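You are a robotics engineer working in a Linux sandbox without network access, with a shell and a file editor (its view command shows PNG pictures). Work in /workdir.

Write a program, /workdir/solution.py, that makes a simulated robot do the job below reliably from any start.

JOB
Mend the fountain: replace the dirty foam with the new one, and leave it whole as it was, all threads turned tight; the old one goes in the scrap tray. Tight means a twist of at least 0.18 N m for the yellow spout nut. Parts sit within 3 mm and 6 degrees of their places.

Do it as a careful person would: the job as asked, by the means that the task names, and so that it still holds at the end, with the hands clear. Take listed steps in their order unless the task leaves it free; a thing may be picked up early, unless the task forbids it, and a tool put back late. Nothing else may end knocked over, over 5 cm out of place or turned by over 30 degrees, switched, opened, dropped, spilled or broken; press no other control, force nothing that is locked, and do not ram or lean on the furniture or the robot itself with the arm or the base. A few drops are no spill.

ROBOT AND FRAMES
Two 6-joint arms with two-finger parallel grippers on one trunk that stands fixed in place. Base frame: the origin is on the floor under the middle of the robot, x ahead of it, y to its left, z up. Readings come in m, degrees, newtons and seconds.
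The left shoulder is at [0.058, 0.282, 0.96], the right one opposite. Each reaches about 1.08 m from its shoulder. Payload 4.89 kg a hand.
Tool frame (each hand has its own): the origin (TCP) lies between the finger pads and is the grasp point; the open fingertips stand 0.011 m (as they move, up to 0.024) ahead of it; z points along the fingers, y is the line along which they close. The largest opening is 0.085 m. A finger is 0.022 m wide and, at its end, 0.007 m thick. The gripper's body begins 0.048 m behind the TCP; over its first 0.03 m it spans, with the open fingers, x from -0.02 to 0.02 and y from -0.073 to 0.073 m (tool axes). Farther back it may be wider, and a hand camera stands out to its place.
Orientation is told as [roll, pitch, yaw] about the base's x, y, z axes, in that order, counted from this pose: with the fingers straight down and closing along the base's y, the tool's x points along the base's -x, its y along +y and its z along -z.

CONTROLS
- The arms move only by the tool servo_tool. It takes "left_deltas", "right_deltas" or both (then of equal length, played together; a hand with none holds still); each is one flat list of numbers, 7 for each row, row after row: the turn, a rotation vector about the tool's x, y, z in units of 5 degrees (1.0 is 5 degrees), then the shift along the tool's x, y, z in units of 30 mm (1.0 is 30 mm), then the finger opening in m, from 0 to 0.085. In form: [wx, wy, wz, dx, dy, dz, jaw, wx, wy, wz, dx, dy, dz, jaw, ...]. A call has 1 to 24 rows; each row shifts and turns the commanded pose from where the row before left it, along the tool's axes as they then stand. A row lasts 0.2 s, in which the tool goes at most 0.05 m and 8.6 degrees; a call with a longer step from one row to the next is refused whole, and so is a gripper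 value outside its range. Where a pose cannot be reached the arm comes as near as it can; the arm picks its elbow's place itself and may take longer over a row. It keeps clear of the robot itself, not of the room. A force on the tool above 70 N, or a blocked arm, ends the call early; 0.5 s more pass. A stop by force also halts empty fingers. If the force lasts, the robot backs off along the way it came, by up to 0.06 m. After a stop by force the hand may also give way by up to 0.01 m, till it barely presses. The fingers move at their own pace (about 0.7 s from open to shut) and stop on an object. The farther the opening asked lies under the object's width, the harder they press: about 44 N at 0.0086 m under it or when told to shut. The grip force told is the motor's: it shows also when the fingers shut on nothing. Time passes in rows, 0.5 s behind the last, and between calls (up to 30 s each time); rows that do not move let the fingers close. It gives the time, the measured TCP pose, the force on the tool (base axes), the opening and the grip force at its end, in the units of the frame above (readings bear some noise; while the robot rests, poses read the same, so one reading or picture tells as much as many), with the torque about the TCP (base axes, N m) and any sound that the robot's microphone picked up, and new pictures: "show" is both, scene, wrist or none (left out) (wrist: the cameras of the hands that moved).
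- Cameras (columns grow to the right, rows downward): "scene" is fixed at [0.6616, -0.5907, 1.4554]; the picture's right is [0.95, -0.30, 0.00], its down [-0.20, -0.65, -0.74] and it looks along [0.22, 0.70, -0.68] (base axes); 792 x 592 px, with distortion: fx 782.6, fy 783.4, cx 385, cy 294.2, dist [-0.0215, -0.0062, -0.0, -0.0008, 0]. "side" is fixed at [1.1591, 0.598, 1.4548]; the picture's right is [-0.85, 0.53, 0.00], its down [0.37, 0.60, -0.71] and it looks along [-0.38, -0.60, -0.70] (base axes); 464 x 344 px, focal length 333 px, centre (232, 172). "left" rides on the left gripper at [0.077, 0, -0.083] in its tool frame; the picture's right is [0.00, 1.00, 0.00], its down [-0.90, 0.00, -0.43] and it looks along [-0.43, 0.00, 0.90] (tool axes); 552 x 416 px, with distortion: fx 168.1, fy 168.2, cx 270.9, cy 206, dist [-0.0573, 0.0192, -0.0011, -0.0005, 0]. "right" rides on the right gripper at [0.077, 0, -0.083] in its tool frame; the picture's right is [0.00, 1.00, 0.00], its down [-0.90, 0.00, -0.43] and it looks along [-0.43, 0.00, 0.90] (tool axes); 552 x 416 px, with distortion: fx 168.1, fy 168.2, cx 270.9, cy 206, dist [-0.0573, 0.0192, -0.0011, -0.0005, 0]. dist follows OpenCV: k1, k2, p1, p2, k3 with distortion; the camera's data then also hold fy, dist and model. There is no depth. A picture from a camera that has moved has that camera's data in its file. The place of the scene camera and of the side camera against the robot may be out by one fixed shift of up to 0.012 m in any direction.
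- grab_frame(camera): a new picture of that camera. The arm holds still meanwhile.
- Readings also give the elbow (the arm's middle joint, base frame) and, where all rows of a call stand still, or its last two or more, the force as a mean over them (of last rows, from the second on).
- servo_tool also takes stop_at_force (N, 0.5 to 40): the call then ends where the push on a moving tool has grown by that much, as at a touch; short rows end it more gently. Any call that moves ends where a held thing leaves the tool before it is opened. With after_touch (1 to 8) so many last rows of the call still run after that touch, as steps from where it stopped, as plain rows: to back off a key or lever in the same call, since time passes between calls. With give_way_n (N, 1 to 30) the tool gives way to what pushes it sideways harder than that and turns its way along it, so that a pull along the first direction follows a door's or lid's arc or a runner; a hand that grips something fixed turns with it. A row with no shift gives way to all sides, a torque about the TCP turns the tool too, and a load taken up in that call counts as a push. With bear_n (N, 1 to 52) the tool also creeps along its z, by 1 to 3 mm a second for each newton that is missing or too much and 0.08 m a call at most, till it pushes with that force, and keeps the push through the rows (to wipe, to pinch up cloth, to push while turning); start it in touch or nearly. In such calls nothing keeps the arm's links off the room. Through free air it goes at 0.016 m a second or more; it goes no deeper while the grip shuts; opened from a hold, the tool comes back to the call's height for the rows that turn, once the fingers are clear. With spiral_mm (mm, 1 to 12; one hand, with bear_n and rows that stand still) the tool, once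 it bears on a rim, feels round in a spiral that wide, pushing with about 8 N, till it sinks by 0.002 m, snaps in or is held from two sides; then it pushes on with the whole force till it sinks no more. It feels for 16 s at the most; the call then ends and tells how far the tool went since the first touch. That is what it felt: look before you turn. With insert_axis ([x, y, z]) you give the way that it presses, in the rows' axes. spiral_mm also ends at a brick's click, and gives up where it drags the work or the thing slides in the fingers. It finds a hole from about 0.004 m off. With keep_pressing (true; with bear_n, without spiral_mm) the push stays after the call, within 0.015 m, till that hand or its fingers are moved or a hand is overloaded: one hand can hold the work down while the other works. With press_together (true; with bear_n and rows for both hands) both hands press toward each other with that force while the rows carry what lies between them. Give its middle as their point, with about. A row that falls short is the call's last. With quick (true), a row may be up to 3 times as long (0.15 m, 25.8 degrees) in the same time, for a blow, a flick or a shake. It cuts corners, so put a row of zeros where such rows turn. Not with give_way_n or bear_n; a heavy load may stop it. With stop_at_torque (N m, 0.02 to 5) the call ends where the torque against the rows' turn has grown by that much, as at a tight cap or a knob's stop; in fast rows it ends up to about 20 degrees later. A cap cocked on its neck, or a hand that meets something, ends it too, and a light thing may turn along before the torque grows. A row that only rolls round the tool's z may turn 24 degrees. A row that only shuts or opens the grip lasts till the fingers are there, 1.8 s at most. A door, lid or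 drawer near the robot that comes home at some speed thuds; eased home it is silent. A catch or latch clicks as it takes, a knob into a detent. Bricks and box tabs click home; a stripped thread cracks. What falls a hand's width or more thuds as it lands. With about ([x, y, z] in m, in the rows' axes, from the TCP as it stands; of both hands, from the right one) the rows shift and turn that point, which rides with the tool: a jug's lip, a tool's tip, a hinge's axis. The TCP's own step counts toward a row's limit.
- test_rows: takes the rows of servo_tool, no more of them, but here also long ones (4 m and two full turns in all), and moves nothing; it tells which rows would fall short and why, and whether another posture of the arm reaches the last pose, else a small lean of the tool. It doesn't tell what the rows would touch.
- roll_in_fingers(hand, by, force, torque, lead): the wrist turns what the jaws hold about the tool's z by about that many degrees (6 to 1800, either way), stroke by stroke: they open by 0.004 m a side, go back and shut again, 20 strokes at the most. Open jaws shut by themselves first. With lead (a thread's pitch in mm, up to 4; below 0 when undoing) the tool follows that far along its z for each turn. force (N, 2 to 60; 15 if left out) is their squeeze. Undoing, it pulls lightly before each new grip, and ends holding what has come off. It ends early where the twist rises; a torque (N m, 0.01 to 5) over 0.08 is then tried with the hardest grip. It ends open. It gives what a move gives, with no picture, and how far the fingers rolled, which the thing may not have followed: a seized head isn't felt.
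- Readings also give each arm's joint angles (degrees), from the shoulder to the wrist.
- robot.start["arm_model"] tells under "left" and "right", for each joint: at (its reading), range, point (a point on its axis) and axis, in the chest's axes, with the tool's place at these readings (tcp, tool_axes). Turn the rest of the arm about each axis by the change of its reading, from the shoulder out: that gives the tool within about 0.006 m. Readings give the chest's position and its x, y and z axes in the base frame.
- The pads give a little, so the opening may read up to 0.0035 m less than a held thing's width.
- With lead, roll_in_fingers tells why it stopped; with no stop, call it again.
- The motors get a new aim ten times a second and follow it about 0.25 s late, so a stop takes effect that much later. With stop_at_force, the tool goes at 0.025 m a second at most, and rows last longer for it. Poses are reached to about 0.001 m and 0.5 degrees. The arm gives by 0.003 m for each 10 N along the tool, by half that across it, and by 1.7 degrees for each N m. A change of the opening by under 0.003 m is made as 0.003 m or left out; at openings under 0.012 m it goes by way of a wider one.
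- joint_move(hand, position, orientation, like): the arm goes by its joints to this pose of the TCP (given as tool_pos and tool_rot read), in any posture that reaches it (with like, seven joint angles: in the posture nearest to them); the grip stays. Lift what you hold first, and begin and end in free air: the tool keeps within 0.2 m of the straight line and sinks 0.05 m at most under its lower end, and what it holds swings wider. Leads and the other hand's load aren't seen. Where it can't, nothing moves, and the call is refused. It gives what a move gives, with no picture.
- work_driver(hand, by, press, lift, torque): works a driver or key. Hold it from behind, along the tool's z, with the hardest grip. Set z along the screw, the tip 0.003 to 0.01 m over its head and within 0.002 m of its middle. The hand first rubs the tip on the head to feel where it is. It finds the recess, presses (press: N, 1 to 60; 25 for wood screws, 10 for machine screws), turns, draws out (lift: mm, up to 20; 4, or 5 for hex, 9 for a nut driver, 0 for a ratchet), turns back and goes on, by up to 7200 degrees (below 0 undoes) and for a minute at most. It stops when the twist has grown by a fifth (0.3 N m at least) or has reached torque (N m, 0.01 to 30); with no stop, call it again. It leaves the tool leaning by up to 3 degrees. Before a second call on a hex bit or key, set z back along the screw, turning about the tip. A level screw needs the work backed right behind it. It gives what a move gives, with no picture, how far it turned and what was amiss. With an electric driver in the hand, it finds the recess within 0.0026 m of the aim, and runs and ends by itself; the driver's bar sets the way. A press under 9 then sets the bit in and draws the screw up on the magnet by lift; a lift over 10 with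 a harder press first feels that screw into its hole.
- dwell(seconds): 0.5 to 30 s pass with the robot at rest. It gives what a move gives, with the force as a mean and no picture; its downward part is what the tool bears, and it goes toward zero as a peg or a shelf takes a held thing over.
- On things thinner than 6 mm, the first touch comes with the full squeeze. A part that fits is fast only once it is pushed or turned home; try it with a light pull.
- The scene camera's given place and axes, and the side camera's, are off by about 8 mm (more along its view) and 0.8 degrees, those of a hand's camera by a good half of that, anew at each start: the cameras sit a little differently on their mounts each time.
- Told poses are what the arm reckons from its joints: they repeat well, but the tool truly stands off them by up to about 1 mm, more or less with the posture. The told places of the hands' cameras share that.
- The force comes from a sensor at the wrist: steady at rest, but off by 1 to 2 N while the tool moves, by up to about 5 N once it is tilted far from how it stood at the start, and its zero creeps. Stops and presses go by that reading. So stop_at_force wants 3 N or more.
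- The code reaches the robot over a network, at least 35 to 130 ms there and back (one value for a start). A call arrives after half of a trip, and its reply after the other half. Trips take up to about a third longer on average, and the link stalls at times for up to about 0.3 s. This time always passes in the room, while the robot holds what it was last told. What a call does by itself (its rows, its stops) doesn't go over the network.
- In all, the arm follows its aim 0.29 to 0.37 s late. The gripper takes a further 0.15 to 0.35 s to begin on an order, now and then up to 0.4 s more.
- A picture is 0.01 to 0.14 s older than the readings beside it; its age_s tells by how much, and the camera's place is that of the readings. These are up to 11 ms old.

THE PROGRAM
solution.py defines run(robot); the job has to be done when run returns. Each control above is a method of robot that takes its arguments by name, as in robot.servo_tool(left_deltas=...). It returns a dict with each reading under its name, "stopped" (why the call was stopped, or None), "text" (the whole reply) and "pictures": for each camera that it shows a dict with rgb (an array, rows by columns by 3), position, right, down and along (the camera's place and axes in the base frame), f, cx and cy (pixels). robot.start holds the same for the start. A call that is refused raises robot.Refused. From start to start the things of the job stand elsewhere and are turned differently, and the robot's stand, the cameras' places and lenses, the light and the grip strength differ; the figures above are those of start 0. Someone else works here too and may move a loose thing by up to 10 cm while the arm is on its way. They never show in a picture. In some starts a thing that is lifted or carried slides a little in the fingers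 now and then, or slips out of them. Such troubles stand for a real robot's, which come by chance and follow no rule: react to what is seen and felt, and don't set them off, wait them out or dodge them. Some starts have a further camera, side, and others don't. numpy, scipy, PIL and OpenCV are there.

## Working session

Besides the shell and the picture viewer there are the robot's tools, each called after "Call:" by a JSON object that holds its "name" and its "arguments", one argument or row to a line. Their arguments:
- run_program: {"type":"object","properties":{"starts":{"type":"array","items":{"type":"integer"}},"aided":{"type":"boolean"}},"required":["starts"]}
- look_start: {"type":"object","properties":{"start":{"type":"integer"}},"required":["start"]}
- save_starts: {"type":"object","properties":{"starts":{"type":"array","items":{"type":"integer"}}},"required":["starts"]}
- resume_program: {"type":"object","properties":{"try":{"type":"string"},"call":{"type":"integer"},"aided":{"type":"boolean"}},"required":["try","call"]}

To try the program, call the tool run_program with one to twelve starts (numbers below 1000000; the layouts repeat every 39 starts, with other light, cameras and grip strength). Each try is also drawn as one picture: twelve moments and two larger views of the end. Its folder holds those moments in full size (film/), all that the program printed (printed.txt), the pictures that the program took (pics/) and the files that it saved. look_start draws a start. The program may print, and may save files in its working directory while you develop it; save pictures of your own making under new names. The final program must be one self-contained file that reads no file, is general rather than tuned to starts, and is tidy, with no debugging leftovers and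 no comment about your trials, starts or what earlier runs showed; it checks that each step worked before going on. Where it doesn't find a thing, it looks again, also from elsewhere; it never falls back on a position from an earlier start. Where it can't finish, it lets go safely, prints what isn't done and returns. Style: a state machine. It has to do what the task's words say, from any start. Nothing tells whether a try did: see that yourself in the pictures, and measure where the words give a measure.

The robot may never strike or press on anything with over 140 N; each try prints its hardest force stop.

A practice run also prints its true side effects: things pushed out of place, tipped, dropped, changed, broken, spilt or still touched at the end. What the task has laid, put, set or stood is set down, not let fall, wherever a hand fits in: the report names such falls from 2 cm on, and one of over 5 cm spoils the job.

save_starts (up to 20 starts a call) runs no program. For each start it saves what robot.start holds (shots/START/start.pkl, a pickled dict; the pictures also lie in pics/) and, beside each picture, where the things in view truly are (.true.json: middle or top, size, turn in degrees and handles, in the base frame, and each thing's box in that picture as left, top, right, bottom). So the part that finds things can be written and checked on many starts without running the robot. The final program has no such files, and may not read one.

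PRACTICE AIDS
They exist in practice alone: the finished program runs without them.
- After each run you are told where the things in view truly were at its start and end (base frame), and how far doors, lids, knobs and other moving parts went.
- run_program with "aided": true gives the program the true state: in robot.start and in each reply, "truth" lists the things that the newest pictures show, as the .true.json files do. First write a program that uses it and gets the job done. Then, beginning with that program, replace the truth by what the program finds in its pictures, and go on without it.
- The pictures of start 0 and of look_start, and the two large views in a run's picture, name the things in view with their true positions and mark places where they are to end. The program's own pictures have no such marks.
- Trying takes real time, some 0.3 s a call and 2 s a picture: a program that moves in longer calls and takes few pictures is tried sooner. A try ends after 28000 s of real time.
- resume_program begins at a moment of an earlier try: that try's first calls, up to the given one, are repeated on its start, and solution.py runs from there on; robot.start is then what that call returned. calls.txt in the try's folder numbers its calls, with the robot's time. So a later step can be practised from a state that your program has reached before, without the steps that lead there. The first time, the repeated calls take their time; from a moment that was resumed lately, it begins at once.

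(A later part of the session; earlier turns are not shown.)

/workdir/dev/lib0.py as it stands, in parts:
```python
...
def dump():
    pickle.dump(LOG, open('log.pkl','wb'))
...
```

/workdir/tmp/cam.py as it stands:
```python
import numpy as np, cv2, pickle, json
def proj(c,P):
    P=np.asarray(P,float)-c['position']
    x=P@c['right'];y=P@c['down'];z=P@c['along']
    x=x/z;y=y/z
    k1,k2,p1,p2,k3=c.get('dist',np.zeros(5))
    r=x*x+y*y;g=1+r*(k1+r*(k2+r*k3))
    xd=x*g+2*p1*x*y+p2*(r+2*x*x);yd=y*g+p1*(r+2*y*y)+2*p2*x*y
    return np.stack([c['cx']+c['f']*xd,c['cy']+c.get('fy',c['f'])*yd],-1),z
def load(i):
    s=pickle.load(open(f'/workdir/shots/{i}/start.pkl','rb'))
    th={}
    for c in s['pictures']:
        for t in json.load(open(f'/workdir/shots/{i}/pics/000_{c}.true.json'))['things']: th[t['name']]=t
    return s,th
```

```bash
cd /workdir; python3 - <<'E'
import sys; sys.path[:0]=['tmp','dev']
from cam import *
np.set_printoptions(precision=2,suppress=True)
def feat(c): c=np.asarray(c,float)+4; return np.stack([np.log(c[...,0]/c[...,1]),np.log(c[...,2]/c[...,1]),np.log(c.mean(-1))],-1)
def samp(p,P):
    uv,z=proj(p,P); ok=(z>0)&(uv[:,0]>0)&(uv[:,0]<p['rgb'].shape[1]-1)&(uv[:,1]>0)&(uv[:,1]<p['rgb'].shape[0]-1)
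    uv=uv[ok].round().astype(int); return p['rgb'][uv[:,1],uv[:,0]]
X,Y=np.meshgrid(np.arange(.65,1,.01),np.arange(-.3,.6,.01)); G=np.stack([X.ravel(),Y.ravel(),X.ravel()*0+.74],1)
def table(p):
    f=feat(samp(p,G)); g=f[(f[:,0]<-0.03)&(f[:,1]<-0.08)&(f[:,2]>4)]; return np.median(g,0),g
T={};O={}
for i in range(39):
    s,th=load(i)
    for c in ('scene','left','right'):
        p=s['pictures'][c]; t,g=table(p); T.setdefault(c,[]).append([*t,*np.percentile(g-t,[1,99],axis=0).T.ravel()])
        if c!='scene': continue
        for x in json.load(open(f'shots/{i}/pics/000_{c}.true.json'))['things']:
            if 'box' in x and x['name'] in('new foam','yellow spout nut','scrap tray'):
                l,u,r,b=x['box']; px=p['rgb'][(3*u+b)//4:(u+3*b)//4,(3*l+r)//4:(l+3*r)//4].reshape(-1,3)
                O.setdefault(x['name'],[]).append(np.median(feat(px),0)-t)
for c in T: print(c,np.percentile(T[c],[0,50,100],axis=0))
for c in O: print(c,np.percentile(O[c],[0,10,50,90,100],axis=0))
L=pickle.load(open('runs/006_start0/log.pkl','rb')); D={e['tag']:e for e in L}
a=np.linspace(0,6.28,40)
def ring(x,y,z,r): return np.stack([x+r*np.cos(a),y+r*np.sin(a),z+0*a],1)
for tag,n,P in [('cage:left','cage',ring(.851,.29,.775,.016)),('cartridge:left','cart',ring(.77,.23,.762,.015)),('dish:left','dish',ring(.74,.38,.752,.035)),('dirty:left','dirty',ring(.889,-.131,.772,.013)),('dirty:left','tray',ring(.93,-.17,.744,.015)),('new:hover','new',ring(.934,.197,.768,.013)),('bowl:empty','bowl',ring(.757,.059,.76,.05)),('bowl:empty','bowlwall',ring(.757,.059,.79,.078)),('bowl:empty','pump',ring(.757,.059,.77,.018)),('nut:left','nut',ring(.68,.219,.76,.008)),('dirty:held','dirty',ring(.757,.059,.912,.01)),('new:held','new',ring(.934,.197,.817,.01)),('cage:held','cage',ring(.757,.059,.92,.015)),('cartridge:held','cart',ring(.757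,.059,.907,.015))]:
    p=D[tag]['pic']; t,g=table(p); print(tag,n,np.percentile(feat(samp(p,P))-t,[10,50,90],axis=0).T.ravel(),t)
E
```

```text
scene [[-0.16 -0.29  4.62 -0.19  0.01 -0.05  0.03 -0.83  0.1 ]
 [-0.08 -0.22  4.81 -0.07  0.03 -0.03  0.1  -0.55  0.15]
 [-0.04 -0.18  4.96 -0.02  0.04 -0.02  0.2  -0.33  0.24]]
left [[-0.2  -0.28  4.83 -0.14  0.01 -0.05  0.04 -1.16  0.09]
 [-0.08 -0.22  5.04 -0.05  0.03 -0.03  0.08 -0.6   0.14]
 [-0.04 -0.12  5.22 -0.02  0.09 -0.02  0.18 -0.47  0.19]]
right [[-0.15 -0.3   4.77 -0.16  0.01 -0.04  0.05 -0.99  0.09]
 [-0.08 -0.22  4.97 -0.04  0.03 -0.03  0.08 -0.4   0.13]
 [-0.04 -0.17  5.23 -0.02  0.1  -0.02  0.2  -0.3   0.21]]
new foam [[-0.55  0.46 -0.54]
 [-0.52  0.48 -0.23]
 [-0.5   0.5  -0.03]
 [-0.48  0.52  0.17]
 [-0.48  0.52  0.28]]
yellow spout nut [[ 0.24 -1.01 -0.22]
 [ 0.26 -1.   -0.11]
 [ 0.28 -0.94  0.18]
 [ 0.31 -0.9   0.24]
 [ 0.32 -0.81  0.32]]
scrap tray [[ 0.13  0.13 -0.2 ]
 [ 0.13  0.14 -0.14]
 [ 0.14  0.15 -0.03]
 [ 0.14  0.16  0.1 ]
 [ 0.15  0.17  0.12]]
cage:left cage [0.09 0.1  0.1  0.15 0.16 0.16 0.46 0.47 0.47] [-0.08 -0.21  5.03]
cartridge:left cart [ 0.08  0.09  0.11  0.16  0.18  0.19 -0.59 -0.55 -0.53] [-0.08 -0.21  5.1 ]
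dish:left dish [0.11 0.11 0.12 0.13 0.14 0.15 0.34 0.39 0.42] [-0.08 -0.22  5.04]
dirty:left dirty [ 0.21  0.23  0.24 -0.11 -0.09 -0.06 -0.38 -0.31 -0.28] [-0.07 -0.2   5.17]
dirty:left tray [0.09 0.1  0.1  0.14 0.14 0.15 0.02 0.03 0.06] [-0.07 -0.2   5.17]
new:hover new [-0.53 -0.5  -0.43  0.43  0.46  0.47 -0.28 -0.13 -0.03] [-0.08 -0.2   5.08]
bowl:empty bowl [-0.17 -0.16 -0.14  0.22  0.23  0.24 -0.16 -0.05  0.02] [-0.08 -0.21  5.1 ]
bowl:empty bowlwall [-0.21 -0.19  0.05  0.15  0.23  0.24 -0.84 -0.14 -0.  ] [-0.08 -0.21  5.1 ]
bowl:empty pump [ 0.05  0.06  0.07  0.19  0.2   0.21 -0.5  -0.29 -0.24] [-0.08 -0.21  5.1 ]
nut:left nut [ 0.11  0.21  0.41 -2.26 -0.65 -0.18 -0.92  0.14  0.27] [-0.09 -0.24  5.  ]
dirty:held dirty [ 0.17  0.23  0.29 -0.18 -0.07  0.07 -1.41 -1.02 -0.45] [-0.08 -0.21  4.99]
new:held new [-0.5  -0.45 -0.23  0.24  0.45  0.47 -0.83 -0.58 -0.05] [-0.08 -0.2   5.09]
cage:held cage [ 0.09  0.1   0.12  0.09  0.15  0.16 -0.26  0.28  0.43] [-0.08 -0.21  5.1 ]
cartridge:held cart [ 0.08  0.09  0.13  0.12  0.17  0.19 -1.55 -0.8  -0.68] [-0.08 -0.21  5.08]
```

```bash
cd /workdir; cat > dev/v0.py <<'E'
import numpy as np, cv2, math
from scipy.spatial.transform import Rotation
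UP=np.array([0,0,1.])
def tip_ahead(w): return -0.0321+math.sqrt(0.0572**2-(w/2-0.0049)**2)
def hand_blocks(w):
    t=tip_ahead(w); h=w/2; out=[]
    def block(*sections): return np.array([[sx*x,y,z] for x,y,z in sections for sx in (-1,1)])
    for s in (-1,1):
        out.append(block((.011,s*h,t),(.011,s*(h+.008),t),(.011,s*h,t-.04),(.012,s*(h+.014),t-.04)))
        out.append(block((.014,s*h,t-.038),(.014,s*(h+.026),t-.036),(.014,s*(h+.034),t-.052),(.02,s*.073,-.08),(.02,s*.01,-.08)))
        out.append(block((.02,s*(h-.003),t-.044),(.02,s*(h+.014),t-.042),(.02,s*.03,-.08),(.02,s*.004,-.08)))
    out.append(block((.013,-.03,-.05),(.013,.03,-.05),(.028,-.04,-.07),(.028,.04,-.07),(.05,-.12,-.085),(.05,.12,-.085)))
    return out
PROTO=dict(table=(0,0.01),bowl=(-.17,.23),blue=(-.48,.46),yellow=(.27,-.7),grey=(.1,.15),brown=(.23,-.09))
def chroma(rgb):
    g=np.log(rgb+4.0); return np.stack([g[...,0]-g[...,1],g[...,2]-g[...,1],np.log(rgb.mean(-1)+4.0)],-1)
class View:
    def __init__(s,pic,tool=None,mount=None):
        s.rgb=pic['rgb'].astype(np.float32); s.pic=pic
        s.told=np.array(pic['position']), np.array([pic['right'],pic['down'],pic['along']]).T
        s.set_mount(np.zeros(6) if mount is None else mount)
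        s.clear=np.ones(s.rgb.shape[:2],np.uint8)
        if tool is not None:
            p,R,w=tool
            for b in hand_blocks(w):
                e=np.array([a+(c-a)*t for a in b for c in b for t in (0,.25,.5)])
                cv2.fillConvexPoly(s.clear,cv2.convexHull(s.project(p+e@R.T).round().astype(np.int32)),0)
            s.clear=cv2.erode(s.clear,np.ones((5,5),np.uint8))
        s.colour=chroma(cv2.GaussianBlur(s.rgb,(0,0),0.7))
        X,Y=np.meshgrid(np.arange(.63,1.05,.005),np.arange(-.4,.7,.005)); uv=s.project(np.stack([X,Y,0*X+.74],-1)).reshape(-1,2)
        f=s.sample(s.colour,uv[s.sees(uv)]); g=f[(f[:,0]<-.02)&(f[:,1]<-.08)&(f[:,2]>4)]
        s.white=np.median(g,0); s.colour-=s.white
    def set_mount(s,m):
        s.eye=s.told[0]+s.told[1]@m[:3]; s.axes=s.told[1]@Rotation.from_rotvec(m[3:]).as_matrix()
    def project(s,P):
        q=(P-s.eye)@s.axes; z=np.maximum(q[...,2],1e-3); x=q[...,0]/z; y=q[...,1]/z
        c=s.pic; k1,k2,p1,p2,k3=c.get('dist',np.zeros(5))
        r=np.minimum(x*x+y*y,6 if c['f']<250 else 1); g=1+r*(k1+r*(k2+r*k3))
        uv=np.stack([c['cx']+c['f']*(x*g+2*p1*x*y+p2*(r+2*x*x)),c['cy']+c.get('fy',c['f'])*(y*g+p1*(r+2*y*y)+2*p2*x*y)],-1)
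        return np.clip(uv,-3000,3000)
    def sample(s,im,uv,flag=cv2.INTER_LINEAR):
        sh=uv.shape[:-1]; u=uv.reshape(-1,2).astype(np.float32); n=len(u); u=np.vstack([u,np.zeros((-n%256,2),np.float32)]).reshape(-1,256,2)
        return cv2.remap(im,u,None,flag).reshape(-1,*im.shape[2:])[:n].reshape(*sh,*im.shape[2:])
    def sees(s,uv): return s.sample(s.clear,uv,cv2.INTER_NEAREST)>0
def member(col,name):
    ab=col[...,:2]; d={k:np.sum((ab-np.array(v))**2,-1) for k,v in PROTO.items()}
    own=np.sqrt(d.pop(name)); other=np.sqrt(np.min(list(d.values()),0))
    return np.clip(0.5+(other-own)/(other+own+1e-6),0,1)
ANG=np.linspace(0,2*np.pi,360,endpoint=False); UNIT=np.stack([np.cos(ANG),np.sin(ANG),0*ANG],1)
DIRS=UNIT[::4,:2]
def cloud(circles): return np.vstack([UNIT*r+UP*h for r,h in circles])
def edges(v,P,colour,reach):
    uv=v.project(P); idx=np.argmax(uv@DIRS.T,0); at=uv[idx]
    s=np.arange(-reach-2,reach+2.01,.25); line=at[:,None]+s[None,:,None]*DIRS[:,None]
    rgb=v.sample(v.rgb,line); m=member(v.sample(v.colour,line),colour)
    step=(rgb[:,4:-12]+rgb[:,6:-10]-rgb[:,12:-4]-rgb[:,10:-6])/2
    gate=np.clip(m[:,:-16]-m[:,16:],0,1); mag=np.linalg.norm(step,axis=-1)
    k=np.argmax(gate*mag,1); i=np.arange(len(k)); ss=s[8:-8]
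    g=np.einsum('nsc,nc->ns',step,step[i,k]); w=np.clip(g-0.5*g[i,k][:,None],0,None)*(np.abs(ss-ss[k][:,None])<=2)
    off=(w*ss).sum(1)/(w.sum(1)+1e-9); hit=at+off[:,None]*DIRS
    seen=v.sees(hit)&v.sees(at)
    ok=seen&(gate[i,k]>.4)&(mag[i,k]>8)
    return idx[ok],DIRS[ok],hit[ok],seen.sum()
def fit(model,x0,sigma,reaches=(6,3,2),info=None):
    "model(x) -> list of (view, points, colour)"
    x=np.array(x0,float); sigma=np.array(sigma,float)
    for reach in reaches:
        E=[edges(v,P,c,reach) for v,P,c in (f() for f in model(x))]
        def res(x): return np.concatenate([np.sum((v.project(P[e[0]])-e[2])*e[1],1) for (v,P,c),e in zip((f() for f in model(x)),E)])
        for it in range(4):
            r=res(x); J=np.stack([(res(x+d)-r)/1e-5 for d in np.eye(len(x))*1e-5],1)
            sc=max(.25,1.5*np.median(np.abs(r))); w=1/(1+(r/sc)**2)**2/0.5**2
            H=J.T@(J*w[:,None])+np.diag(sigma**-2.); x=x-np.linalg.solve(H,J.T@(w*r)+(x-x0)/sigma**2)
    r=res(x)
    if info is not None:
        k=0
        for e in E: n=len(e[0]); info.append((n,e[3],r[k:k+n],e[2])); k+=n
        info.append(np.sqrt(np.diag(np.linalg.inv(H))))
    return x
E
cat > tmp/t1.py <<'E'
import sys,pickle,time; sys.path[:0]=['dev','tmp']
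from v0 import *
np.set_printoptions(precision=2,suppress=True,linewidth=200)
NUT=[(.015,.117),(.015,.135),(.0055,.147)]
for run,tags in (('003_start0',None),('010_start3',0),('010_start4',0),('010_start9',0)):
    L=pickle.load(open(f'runs/{run}/log.pkl','rb'))[:6]
    if tags is None: L=L[:5]
    c=np.array([t for t in L[0]['truth'] if 'nut' in t['name']][0]['centre'])
    V=[View(e['pic'],(e['p'],e['R'],e['width'])) for e in L]
    def model(x):
        o=np.array([x[0],x[1],x[2]]); out=[]
        for v in V:
            for circ,col in (([(x[9],x[10])],'grey'),([(x[11],x[12])],'bowl'),([(x[13],.117),(x[13],x[14]),(x[15],.147)],'yellow')):
                def f(v=v,circ=circ,col=col): v.set_mount(x[3:9]); return v,o+cloud(circ),col
                out.append(f)
        return out
    info=[]; t=time.time()
    x=fit(model,[c[0],c[1],.74,0,0,0,0,0,0,.058,.102,.09,.055,.015,.135,.0055],[.01,.01,.001,.005,.005,.005,.01,.01,.01,.003,.01,.003,.01,.002,.004,.002],(12,6,3,2),info)
    print(run,c,x*1000,time.time()-t); print('   sd',info[-1]*1000); print([(i[0],int(i[1]),round(float(np.median(abs(i[2]))),2)) for i in info[:-1]])
    pickle.dump(x,open(f'tmp/mount_{run}.pkl','wb'))
    if run=='010_start4':
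        o=[]
        for k,e in enumerate(L):
            v=View(e['pic'],(e['p'],e['R'],e['width']),x[3:9]); im=(v.rgb[:,:,::-1]+(1-v.clear[...,None])*np.array([0,0,50])).clip(0,255).astype('u1')
            im=cv2.resize(im,None,fx=2,fy=2)
            for i in info[3*k:3*k+3]:
                for h,r in zip(i[3],i[2]): cv2.circle(im,tuple((h*2+.5).round().astype(int)),1,(0,0,0) if abs(r)<.5 else (255,0,255),-1)
            o.append(im[150:750,250:850])
        cv2.imwrite('tmp/a.png',np.vstack([np.hstack(o[:3]),np.hstack(o[3:])]))
E
python3 tmp/t1.py
```

```text
003_start0 [0.76 0.06 0.87] [757.08  58.57 739.82   3.47   2.71  -3.47  -7.89   9.99   2.28  58.26 100.8   90.14  54.72  15.25 133.37   4.02] 0.5517313480377197
   sd [0.05 0.05 0.98 0.75 0.48 1.01 1.06 4.26 8.8  0.16 0.3  0.21 0.5  0.08 0.42 0.29]
[(80, 90, 0.06), (90, 90, 0.26), (90, 90, 0.11), (80, 90, 0.08), (69, 90, 0.31), (90, 90, 0.31), (83, 90, 0.14), (70, 90, 0.22), (90, 90, 0.09), (83, 90, 0.1), (68, 90, 0.19), (90, 90, 0.13), (67, 74, 0.11), (63, 78, 0.15), (90, 90, 0.13)]
010_start3 [ 0.84 -0.03  0.87] [841.23 -28.67 739.7    0.53  -3.53   0.63  -4.01   0.62  -2.37  58.12 101.23  90.25  53.33  15.21 133.68   4.37] 0.6523611545562744
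   sd [0.04 0.03 0.29 0.11 0.19 0.36 0.77 0.59 1.19 0.15 0.25 0.24 0.43 0.07 0.34 0.28]
[(86, 90, 0.16), (68, 90, 0.51), (90, 90, 0.21), (90, 90, 0.09), (76, 76, 0.6), (90, 90, 0.21), (75, 90, 0.31), (65, 90, 0.51), (87, 90, 0.28), (79, 90, 0.1), (65, 90, 0.17), (90, 90, 0.16), (64, 90, 0.08), (67, 90, 0.46), (90, 90, 0.2), (64, 74, 0.09), (62, 78, 0.23), (90, 90, 0.26)]
010_start4 [0.91 0.2  0.87] [909.21 202.83 739.47   2.78   2.81  -0.04  -2.95   8.14  -0.01  58.69 100.96  90.89  53.56  15.38 133.07   4.32] 0.6508498191833496
   sd [0.03 0.03 0.29 0.12 0.17 0.33 0.72 0.6  1.25 0.14 0.28 0.24 0.49 0.07 0.38 0.26]
[(88, 90, 0.09), (68, 90, 0.64), (90, 90, 0.2), (90, 90, 0.08), (82, 82, 0.71), (90, 90, 0.2), (78, 90, 0.1), (67, 90, 0.21), (90, 90, 0.2), (80, 90, 0.08), (66, 90, 0.18), (90, 90, 0.16), (76, 90, 0.11), (67, 90, 0.33), (81, 90, 0.42), (66, 73, 0.09), (63, 78, 0.16), (85, 85, 0.16)]
010_start9 [0.9  0.11 0.87] [895.69 109.82 740.16   0.15  -0.86  -2.81   1.44  10.04   4.62  58.03 101.28  89.94  55.19  15.25 133.71   4.51] 0.650092363357544
   sd [0.04 0.03 0.28 0.12 0.18 0.38 0.72 0.6  1.23 0.16 0.27 0.27 0.48 0.08 0.36 0.27]
[(84, 90, 0.13), (69, 90, 0.44), (90, 90, 0.11), (90, 90, 0.07), (80, 80, 0.43), (90, 90, 0.21), (77, 90, 0.11), (67, 90, 0.14), (90, 90, 0.21), (82, 90, 0.08), (68, 90, 0.27), (90, 90, 0.16), (77, 90, 0.18), (67, 90, 0.24), (83, 90, 0.28), (59, 73, 0.11), (63, 77, 0.2), (90, 90, 0.2)]
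```

View /workdir/tmp/a.png

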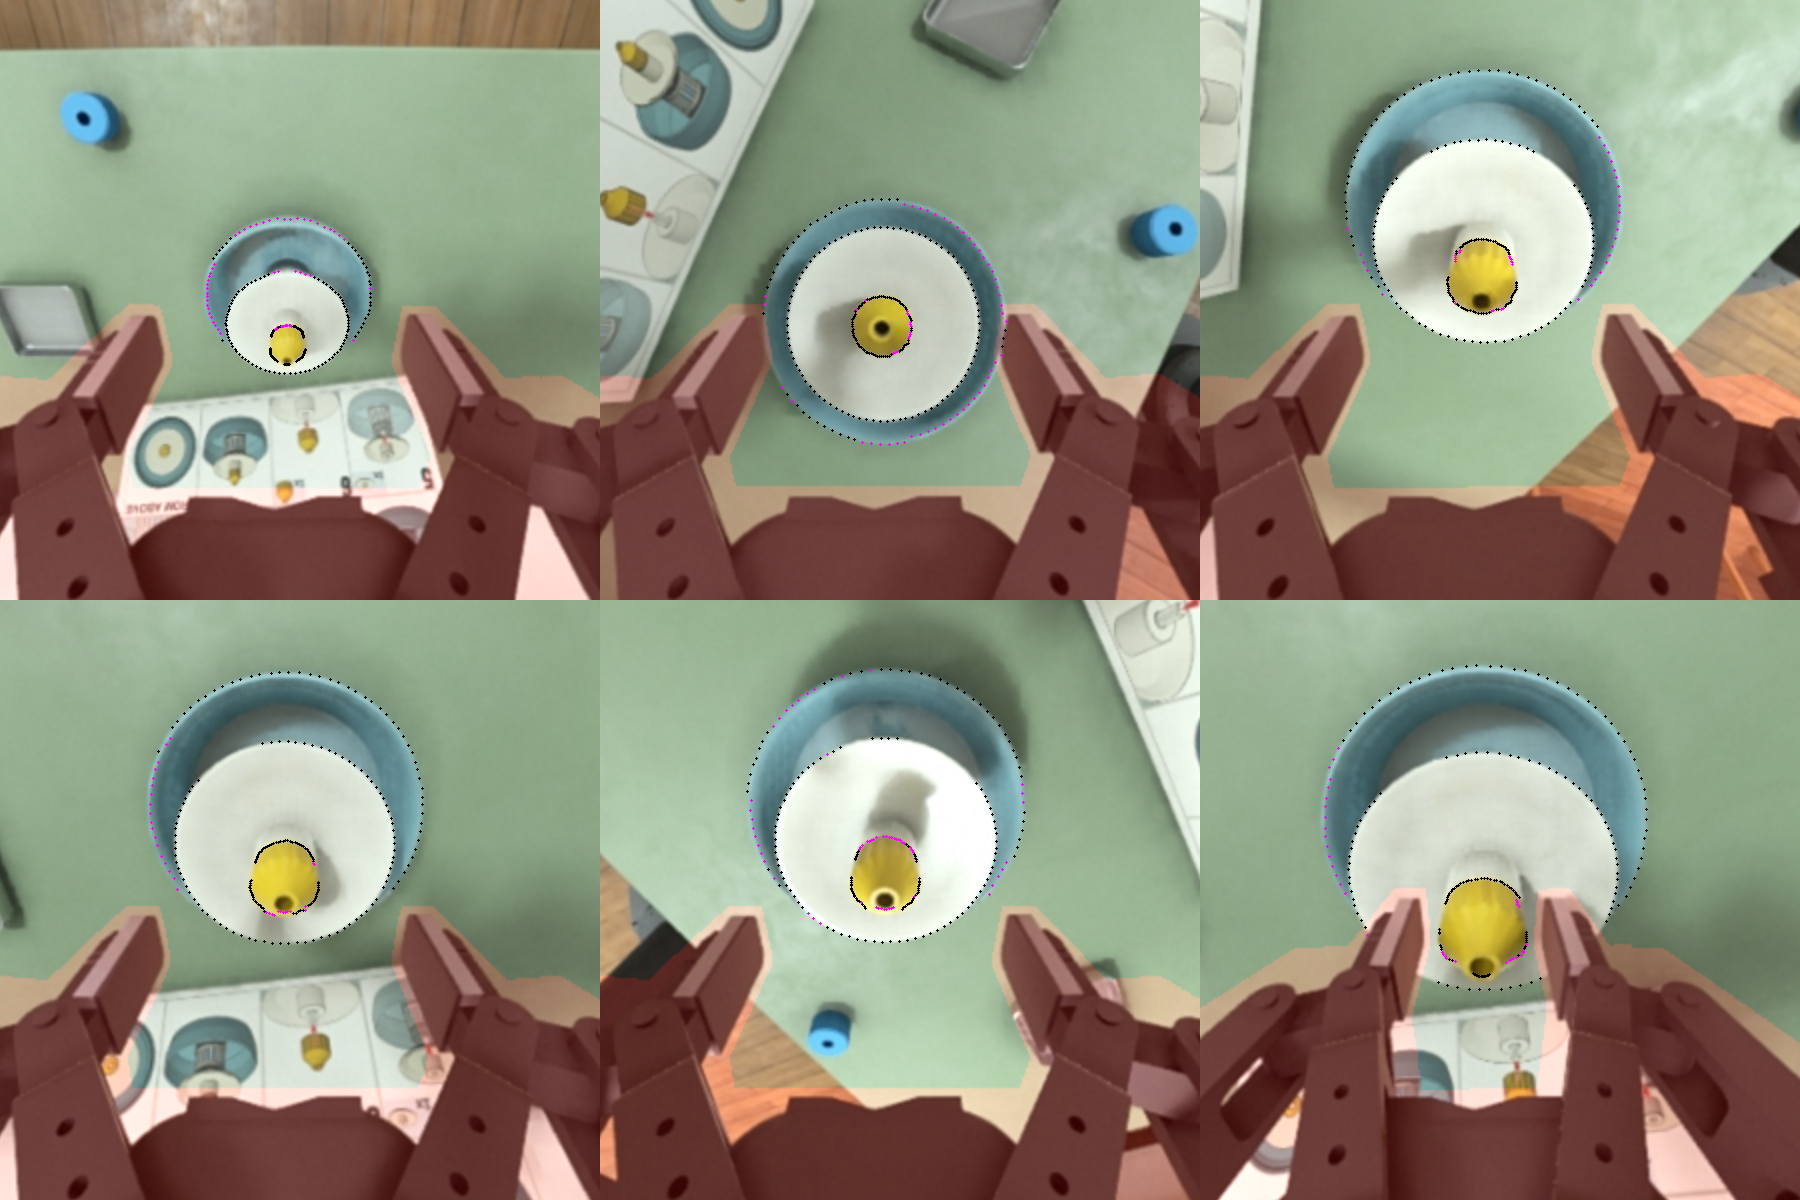

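```bash
cd /workdir && ls && ls dev tmp runs | head -100 && cat dev/lib0.py
```

```text
dev
pics
runs
shots
solution.py
start0
tmp
dev:
e1.py
e2.py
e3.py
e4.py
e5.py
e6.py
e7.py
lib0.py
v0.py

runs:
003_start0
004_start0
005_start0
006_start0
007_start0
008_start0
009_start0
010_start3
010_start4
010_start9

tmp:
a.png
all.txt
b.png
cam.py
m0.png
m1.png
mount_003_start0.pkl
mount_010_start3.pkl
mount_010_start4.pkl
mount_010_start9.pkl
sheet.py
t1.py
import math, pickle
import numpy as np
import cv2
from scipy.spatial.transform import Rotation as Rot

R0 = np.diag([-1.0, 1.0, -1.0])
def rz(d): return Rot.from_euler('z', d, degrees=True).as_matrix()
def ry(d): return Rot.from_euler('y', d, degrees=True).as_matrix()
def orient(yaw, lean=0.0):
    "lean>0: camera goes to the upper side"
    return rz(yaw) @ ry(lean) @ R0
LOG=[]
class Arm:
    def __init__(s, robot, side):
        s.robot, s.side = robot, side
        s.take(robot.start); s.jaw = 0.085 if s.width>0.08 else 0.0
    def take(s, r):
        s.r = r; n = s.side
        s.p = np.array(r[n+'_tool_pos'], float)
        s.R = Rot.from_euler('xyz', r[n+'_tool_rot'], degrees=True).as_matrix() @ R0
        s.width = r[n+'_width']; s.f = np.array(r[n+'_wrist_force']); s.t = np.array(r[n+'_ft_torque'])
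        return r
    def say(s, tag):
        r=s.r; n=s.side
        print(tag, 't', r['time_s'], 'p', r[n+'_tool_pos'], r[n+'_tool_rot'], 'F', r[n+'_wrist_force'], 'T', r[n+'_ft_torque'], 'w', r[n+'_width'], r[n+'_finger_force'], r['stopped'] or '')
    def rows(s, p, R, step, turn):
        rv = Rot.from_matrix(s.R.T @ R).as_rotvec()
        n = max(1, math.ceil(np.linalg.norm(p - s.p)/step), math.ceil(np.degrees(np.linalg.norm(rv))/turn))
        out = []; Rc = s.R
        for i in range(n):
            out.append(list(np.degrees(rv)/n/5) + list(Rc.T @ (p - s.p)/n/0.03) + [s.jaw])
            Rc = Rc @ Rot.from_rotvec(rv/n).as_matrix()
        return out
    def send(s, rows, **kw):
        return s.take(s.robot.servo_tool(**{s.side+'_deltas': [float(v) for r in rows for v in r]}, **kw))
    def move(s, p, R=None, step=0.04, turn=8, **kw):
        R = s.R if R is None else R
        rows = s.rows(np.array(p, float), R, step, turn)
        for i in range(0, len(rows), 24):
            r = s.send(rows[i:i+24], **kw)
            if r['stopped']:
                if not kw: s.say('UNEXPECTED'); raise RuntimeError(r['stopped'])
                break
        return r
    def grip(s, jaw, n=1):
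        s.jaw = jaw
        return s.send([[0]*6+[jaw]]*n)
    def look(s, tag, cam=None):
        r = s.robot.grab_frame(camera=cam or s.side)
        LOG.append(dict(tag=tag, cam=cam or s.side, pic=r['pictures'][cam or s.side], p=s.p, R=s.R, width=s.width, truth=r.get('truth')))
        return r
def truth(r):
    t = r['truth']
    if isinstance(t, dict): t = t.get('things', t)
    return {x['name']: x for x in t}
def dump():
    pickle.dump(LOG, open('log.pkl','wb'))
def ik(side, p, R):
    "returns (stretch of the two long links, q1, q5, q6, q7)"
    sg = 1 if side=='left' else -1
    A = np.array([0.06, 0.42*sg, 0.96]); z = R[:,2]
    W = np.asarray(p) - 0.242*z - A
    rho = np.hypot(W[0], W[1])
    phi = math.atan2(W[1], W[0]) + sg*math.asin(0.134/rho)
    u = np.array([math.cos(phi), math.sin(phi), 0]); n = np.array([-u[1], u[0], 0])
    e = np.cross(z, n); e /= np.linalg.norm(e)
    W1 = W - 0.1*e
    D = math.hypot(W1@u, W1[2])
    q7 = math.degrees(math.atan2(-e@R[:,1], -e@R[:,0]))
    return D, -sg*math.degrees(phi), math.degrees(math.acos(z@n)), sg*q7
class Arm2(Arm):
    def __init__(s, robot, side):
        super().__init__(robot, side); s.cp, s.cR = s.p.copy(), s.R.copy()
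    def rows(s, p, R, step, turn):
        mp, mR = s.p, s.R; s.p, s.R = s.cp, s.cR
        out = super().rows(p, R, step, turn); s.p, s.R = mp, mR
        return out
    def send(s, rows, **kw):
        p0 = s.cp.copy()
        r = super().send(rows, **kw)
        for w in rows:
            s.cp = s.cp + s.cR @ np.array(w[3:6])*0.03; s.cR = s.cR @ Rot.from_rotvec(np.radians(np.array(w[:3])*5)).as_matrix()
        if r['stopped'] or 'bear_n' in kw:
            if r['stopped'] and 'measured one' in r['stopped'] or 'spiral_mm' in kw: s.cp, s.cR = s.p.copy(), s.R.copy()
            else:
                s.cp[2] = s.p[2]
                if 'stop_at_torque' in kw and r['stopped']: s.cR = s.R.copy()
        return r
```

```bash
cd /workdir && cat dev/v0.py && cat tmp/t1.py && cat tmp/cam.py && cat tmp/sheet.py
```

```text
import numpy as np, cv2, math
from scipy.spatial.transform import Rotation
UP=np.array([0,0,1.])
def tip_ahead(w): return -0.0321+math.sqrt(0.0572**2-(w/2-0.0049)**2)
def hand_blocks(w):
    t=tip_ahead(w); h=w/2; out=[]
    def block(*sections): return np.array([[sx*x,y,z] for x,y,z in sections for sx in (-1,1)])
    for s in (-1,1):
        out.append(block((.011,s*h,t),(.011,s*(h+.008),t),(.011,s*h,t-.04),(.012,s*(h+.014),t-.04)))
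        out.append(block((.014,s*h,t-.038),(.014,s*(h+.026),t-.036),(.014,s*(h+.034),t-.052),(.02,s*.073,-.08),(.02,s*.01,-.08)))
        out.append(block((.02,s*(h-.003),t-.044),(.02,s*(h+.014),t-.042),(.02,s*.03,-.08),(.02,s*.004,-.08)))
    out.append(block((.013,-.03,-.05),(.013,.03,-.05),(.028,-.04,-.07),(.028,.04,-.07),(.05,-.12,-.085),(.05,.12,-.085)))
    return out
PROTO=dict(table=(0,0.01),bowl=(-.17,.23),blue=(-.48,.46),yellow=(.27,-.7),grey=(.1,.15),brown=(.23,-.09))
def chroma(rgb):
    g=np.log(rgb+4.0); return np.stack([g[...,0]-g[...,1],g[...,2]-g[...,1],np.log(rgb.mean(-1)+4.0)],-1)
class View:
    def __init__(s,pic,tool=None,mount=None):
        s.rgb=pic['rgb'].astype(np.float32); s.pic=pic
        s.told=np.array(pic['position']), np.array([pic['right'],pic['down'],pic['along']]).T
        s.set_mount(np.zeros(6) if mount is None else mount)
        s.clear=np.ones(s.rgb.shape[:2],np.uint8)
        if tool is not None:
            p,R,w=tool
            for b in hand_blocks(w):
                e=np.array([a+(c-a)*t for a in b for c in b for t in (0,.25,.5)])
                cv2.fillConvexPoly(s.clear,cv2.convexHull(s.project(p+e@R.T).round().astype(np.int32)),0)
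            s.clear=cv2.erode(s.clear,np.ones((5,5),np.uint8))
        s.colour=chroma(cv2.GaussianBlur(s.rgb,(0,0),0.7))
        X,Y=np.meshgrid(np.arange(.63,1.05,.005),np.arange(-.4,.7,.005)); uv=s.project(np.stack([X,Y,0*X+.74],-1)).reshape(-1,2)
        f=s.sample(s.colour,uv[s.sees(uv)]); g=f[(f[:,0]<-.02)&(f[:,1]<-.08)&(f[:,2]>4)]
        s.white=np.median(g,0); s.colour-=s.white
    def set_mount(s,m):
        s.eye=s.told[0]+s.told[1]@m[:3]; s.axes=s.told[1]@Rotation.from_rotvec(m[3:]).as_matrix()
    def project(s,P):
        q=(P-s.eye)@s.axes; z=np.maximum(q[...,2],1e-3); x=q[...,0]/z; y=q[...,1]/z
        c=s.pic; k1,k2,p1,p2,k3=c.get('dist',np.zeros(5))
        r=np.minimum(x*x+y*y,6 if c['f']<250 else 1); g=1+r*(k1+r*(k2+r*k3))
        uv=np.stack([c['cx']+c['f']*(x*g+2*p1*x*y+p2*(r+2*x*x)),c['cy']+c.get('fy',c['f'])*(y*g+p1*(r+2*y*y)+2*p2*x*y)],-1)
        return np.clip(uv,-3000,3000)
    def sample(s,im,uv,flag=cv2.INTER_LINEAR):
        sh=uv.shape[:-1]; u=uv.reshape(-1,2).astype(np.float32); n=len(u); u=np.vstack([u,np.zeros((-n%256,2),np.float32)]).reshape(-1,256,2)
        return cv2.remap(im,u,None,flag).reshape(-1,*im.shape[2:])[:n].reshape(*sh,*im.shape[2:])
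    def sees(s,uv): return s.sample(s.clear,uv,cv2.INTER_NEAREST)>0
def member(col,name):
    ab=col[...,:2]; d={k:np.sum((ab-np.array(v))**2,-1) for k,v in PROTO.items()}
    own=np.sqrt(d.pop(name)); other=np.sqrt(np.min(list(d.values()),0))
    return np.clip(0.5+(other-own)/(other+own+1e-6),0,1)
ANG=np.linspace(0,2*np.pi,360,endpoint=False); UNIT=np.stack([np.cos(ANG),np.sin(ANG),0*ANG],1)
DIRS=UNIT[::4,:2]
def cloud(circles): return np.vstack([UNIT*r+UP*h for r,h in circles])
def edges(v,P,colour,reach):
    uv=v.project(P); idx=np.argmax(uv@DIRS.T,0); at=uv[idx]
    s=np.arange(-reach-2,reach+2.01,.25); line=at[:,None]+s[None,:,None]*DIRS[:,None]
    rgb=v.sample(v.rgb,line); m=member(v.sample(v.colour,line),colour)
    step=(rgb[:,4:-12]+rgb[:,6:-10]-rgb[:,12:-4]-rgb[:,10:-6])/2
    gate=np.clip(m[:,:-16]-m[:,16:],0,1); mag=np.linalg.norm(step,axis=-1)
    k=np.argmax(gate*mag,1); i=np.arange(len(k)); ss=s[8:-8]
    g=np.einsum('nsc,nc->ns',step,step[i,k]); w=np.clip(g-0.5*g[i,k][:,None],0,None)*(np.abs(ss-ss[k][:,None])<=2)
    off=(w*ss).sum(1)/(w.sum(1)+1e-9); hit=at+off[:,None]*DIRS
    seen=v.sees(hit)&v.sees(at)
    ok=seen&(gate[i,k]>.4)&(mag[i,k]>8)
    return idx[ok],DIRS[ok],hit[ok],seen.sum()
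def fit(model,x0,sigma,reaches=(6,3,2),info=None):
    "model(x) -> list of (view, points, colour)"
    x=np.array(x0,float); sigma=np.array(sigma,float)
    for reach in reaches:
        E=[edges(v,P,c,reach) for v,P,c in (f() for f in model(x))]
        def res(x): return np.concatenate([np.sum((v.project(P[e[0]])-e[2])*e[1],1) for (v,P,c),e in zip((f() for f in model(x)),E)])
        for it in range(4):
            r=res(x); J=np.stack([(res(x+d)-r)/1e-5 for d in np.eye(len(x))*1e-5],1)
            sc=max(.25,1.5*np.median(np.abs(r))); w=1/(1+(r/sc)**2)**2/0.5**2
            H=J.T@(J*w[:,None])+np.diag(sigma**-2.); x=x-np.linalg.solve(H,J.T@(w*r)+(x-x0)/sigma**2)
    r=res(x)
    if info is not None:
        k=0
        for e in E: n=len(e[0]); info.append((n,e[3],r[k:k+n],e[2])); k+=n
        info.append(np.sqrt(np.diag(np.linalg.inv(H))))
    return x
import sys,pickle,time; sys.path[:0]=['dev','tmp']
from v0 import *
np.set_printoptions(precision=2,suppress=True,linewidth=200)
NUT=[(.015,.117),(.015,.135),(.0055,.147)]
for run,tags in (('003_start0',None),('010_start3',0),('010_start4',0),('010_start9',0)):
    L=pickle.load(open(f'runs/{run}/log.pkl','rb'))[:6]
    if tags is None: L=L[:5]
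    c=np.array([t for t in L[0]['truth'] if 'nut' in t['name']][0]['centre'])
    V=[View(e['pic'],(e['p'],e['R'],e['width'])) for e in L]
    def model(x):
        o=np.array([x[0],x[1],x[2]]); out=[]
        for v in V:
            for circ,col in (([(x[9],x[10])],'grey'),([(x[11],x[12])],'bowl'),([(x[13],.117),(x[13],x[14]),(x[15],.147)],'yellow')):
                def f(v=v,circ=circ,col=col): v.set_mount(x[3:9]); return v,o+cloud(circ),col
                out.append(f)
        return out
    info=[]; t=time.time()
    x=fit(model,[c[0],c[1],.74,0,0,0,0,0,0,.058,.102,.09,.055,.015,.135,.0055],[.01,.01,.001,.005,.005,.005,.01,.01,.01,.003,.01,.003,.01,.002,.004,.002],(12,6,3,2),info)
    print(run,c,x*1000,time.time()-t); print('   sd',info[-1]*1000); print([(i[0],int(i[1]),round(float(np.median(abs(i[2]))),2)) for i in info[:-1]])
    pickle.dump(x,open(f'tmp/mount_{run}.pkl','wb'))
    if run=='010_start4':
        o=[]
        for k,e in enumerate(L):
            v=View(e['pic'],(e['p'],e['R'],e['width']),x[3:9]); im=(v.rgb[:,:,::-1]+(1-v.clear[...,None])*np.array([0,0,50])).clip(0,255).astype('u1')
            im=cv2.resize(im,None,fx=2,fy=2)
            for i in info[3*k:3*k+3]:
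                for h,r in zip(i[3],i[2]): cv2.circle(im,tuple((h*2+.5).round().astype(int)),1,(0,0,0) if abs(r)<.5 else (255,0,255),-1)
            o.append(im[150:750,250:850])
        cv2.imwrite('tmp/a.png',np.vstack([np.hstack(o[:3]),np.hstack(o[3:])]))
import numpy as np, cv2, pickle, json
def proj(c,P):
    P=np.asarray(P,float)-c['position']
    x=P@c['right'];y=P@c['down'];z=P@c['along']
    x=x/z;y=y/z
    k1,k2,p1,p2,k3=c.get('dist',np.zeros(5))
    r=x*x+y*y;g=1+r*(k1+r*(k2+r*k3))
    xd=x*g+2*p1*x*y+p2*(r+2*x*x);yd=y*g+p1*(r+2*y*y)+2*p2*x*y
    return np.stack([c['cx']+c['f']*xd,c['cy']+c.get('fy',c['f'])*yd],-1),z
def load(i):
    s=pickle.load(open(f'/workdir/shots/{i}/start.pkl','rb'))
    th={}
    for c in s['pictures']:
        for t in json.load(open(f'/workdir/shots/{i}/pics/000_{c}.true.json'))['things']: th[t['name']]=t
    return s,th
import sys,pickle,cv2,numpy as np
def sheet(items,out,crop=(100,400,120,420),s=1.3,n=4):
    o=[]
    for e in items:
        im=e['pic']['rgb'][:,:,::-1]
        if crop: im=im[crop[0]:crop[1],crop[2]:crop[3]]
        im=cv2.resize(im,None,fx=s,fy=s,interpolation=cv2.INTER_CUBIC); cv2.putText(im,e['tag'],(4,16),0,0.55,(0,0,255),2); o.append(im)
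    while len(o)%n: o.append(o[0]*0)
    cv2.imwrite(out,np.vstack([np.hstack(o[i:i+n]) for i in range(0,len(o),n)]))
```

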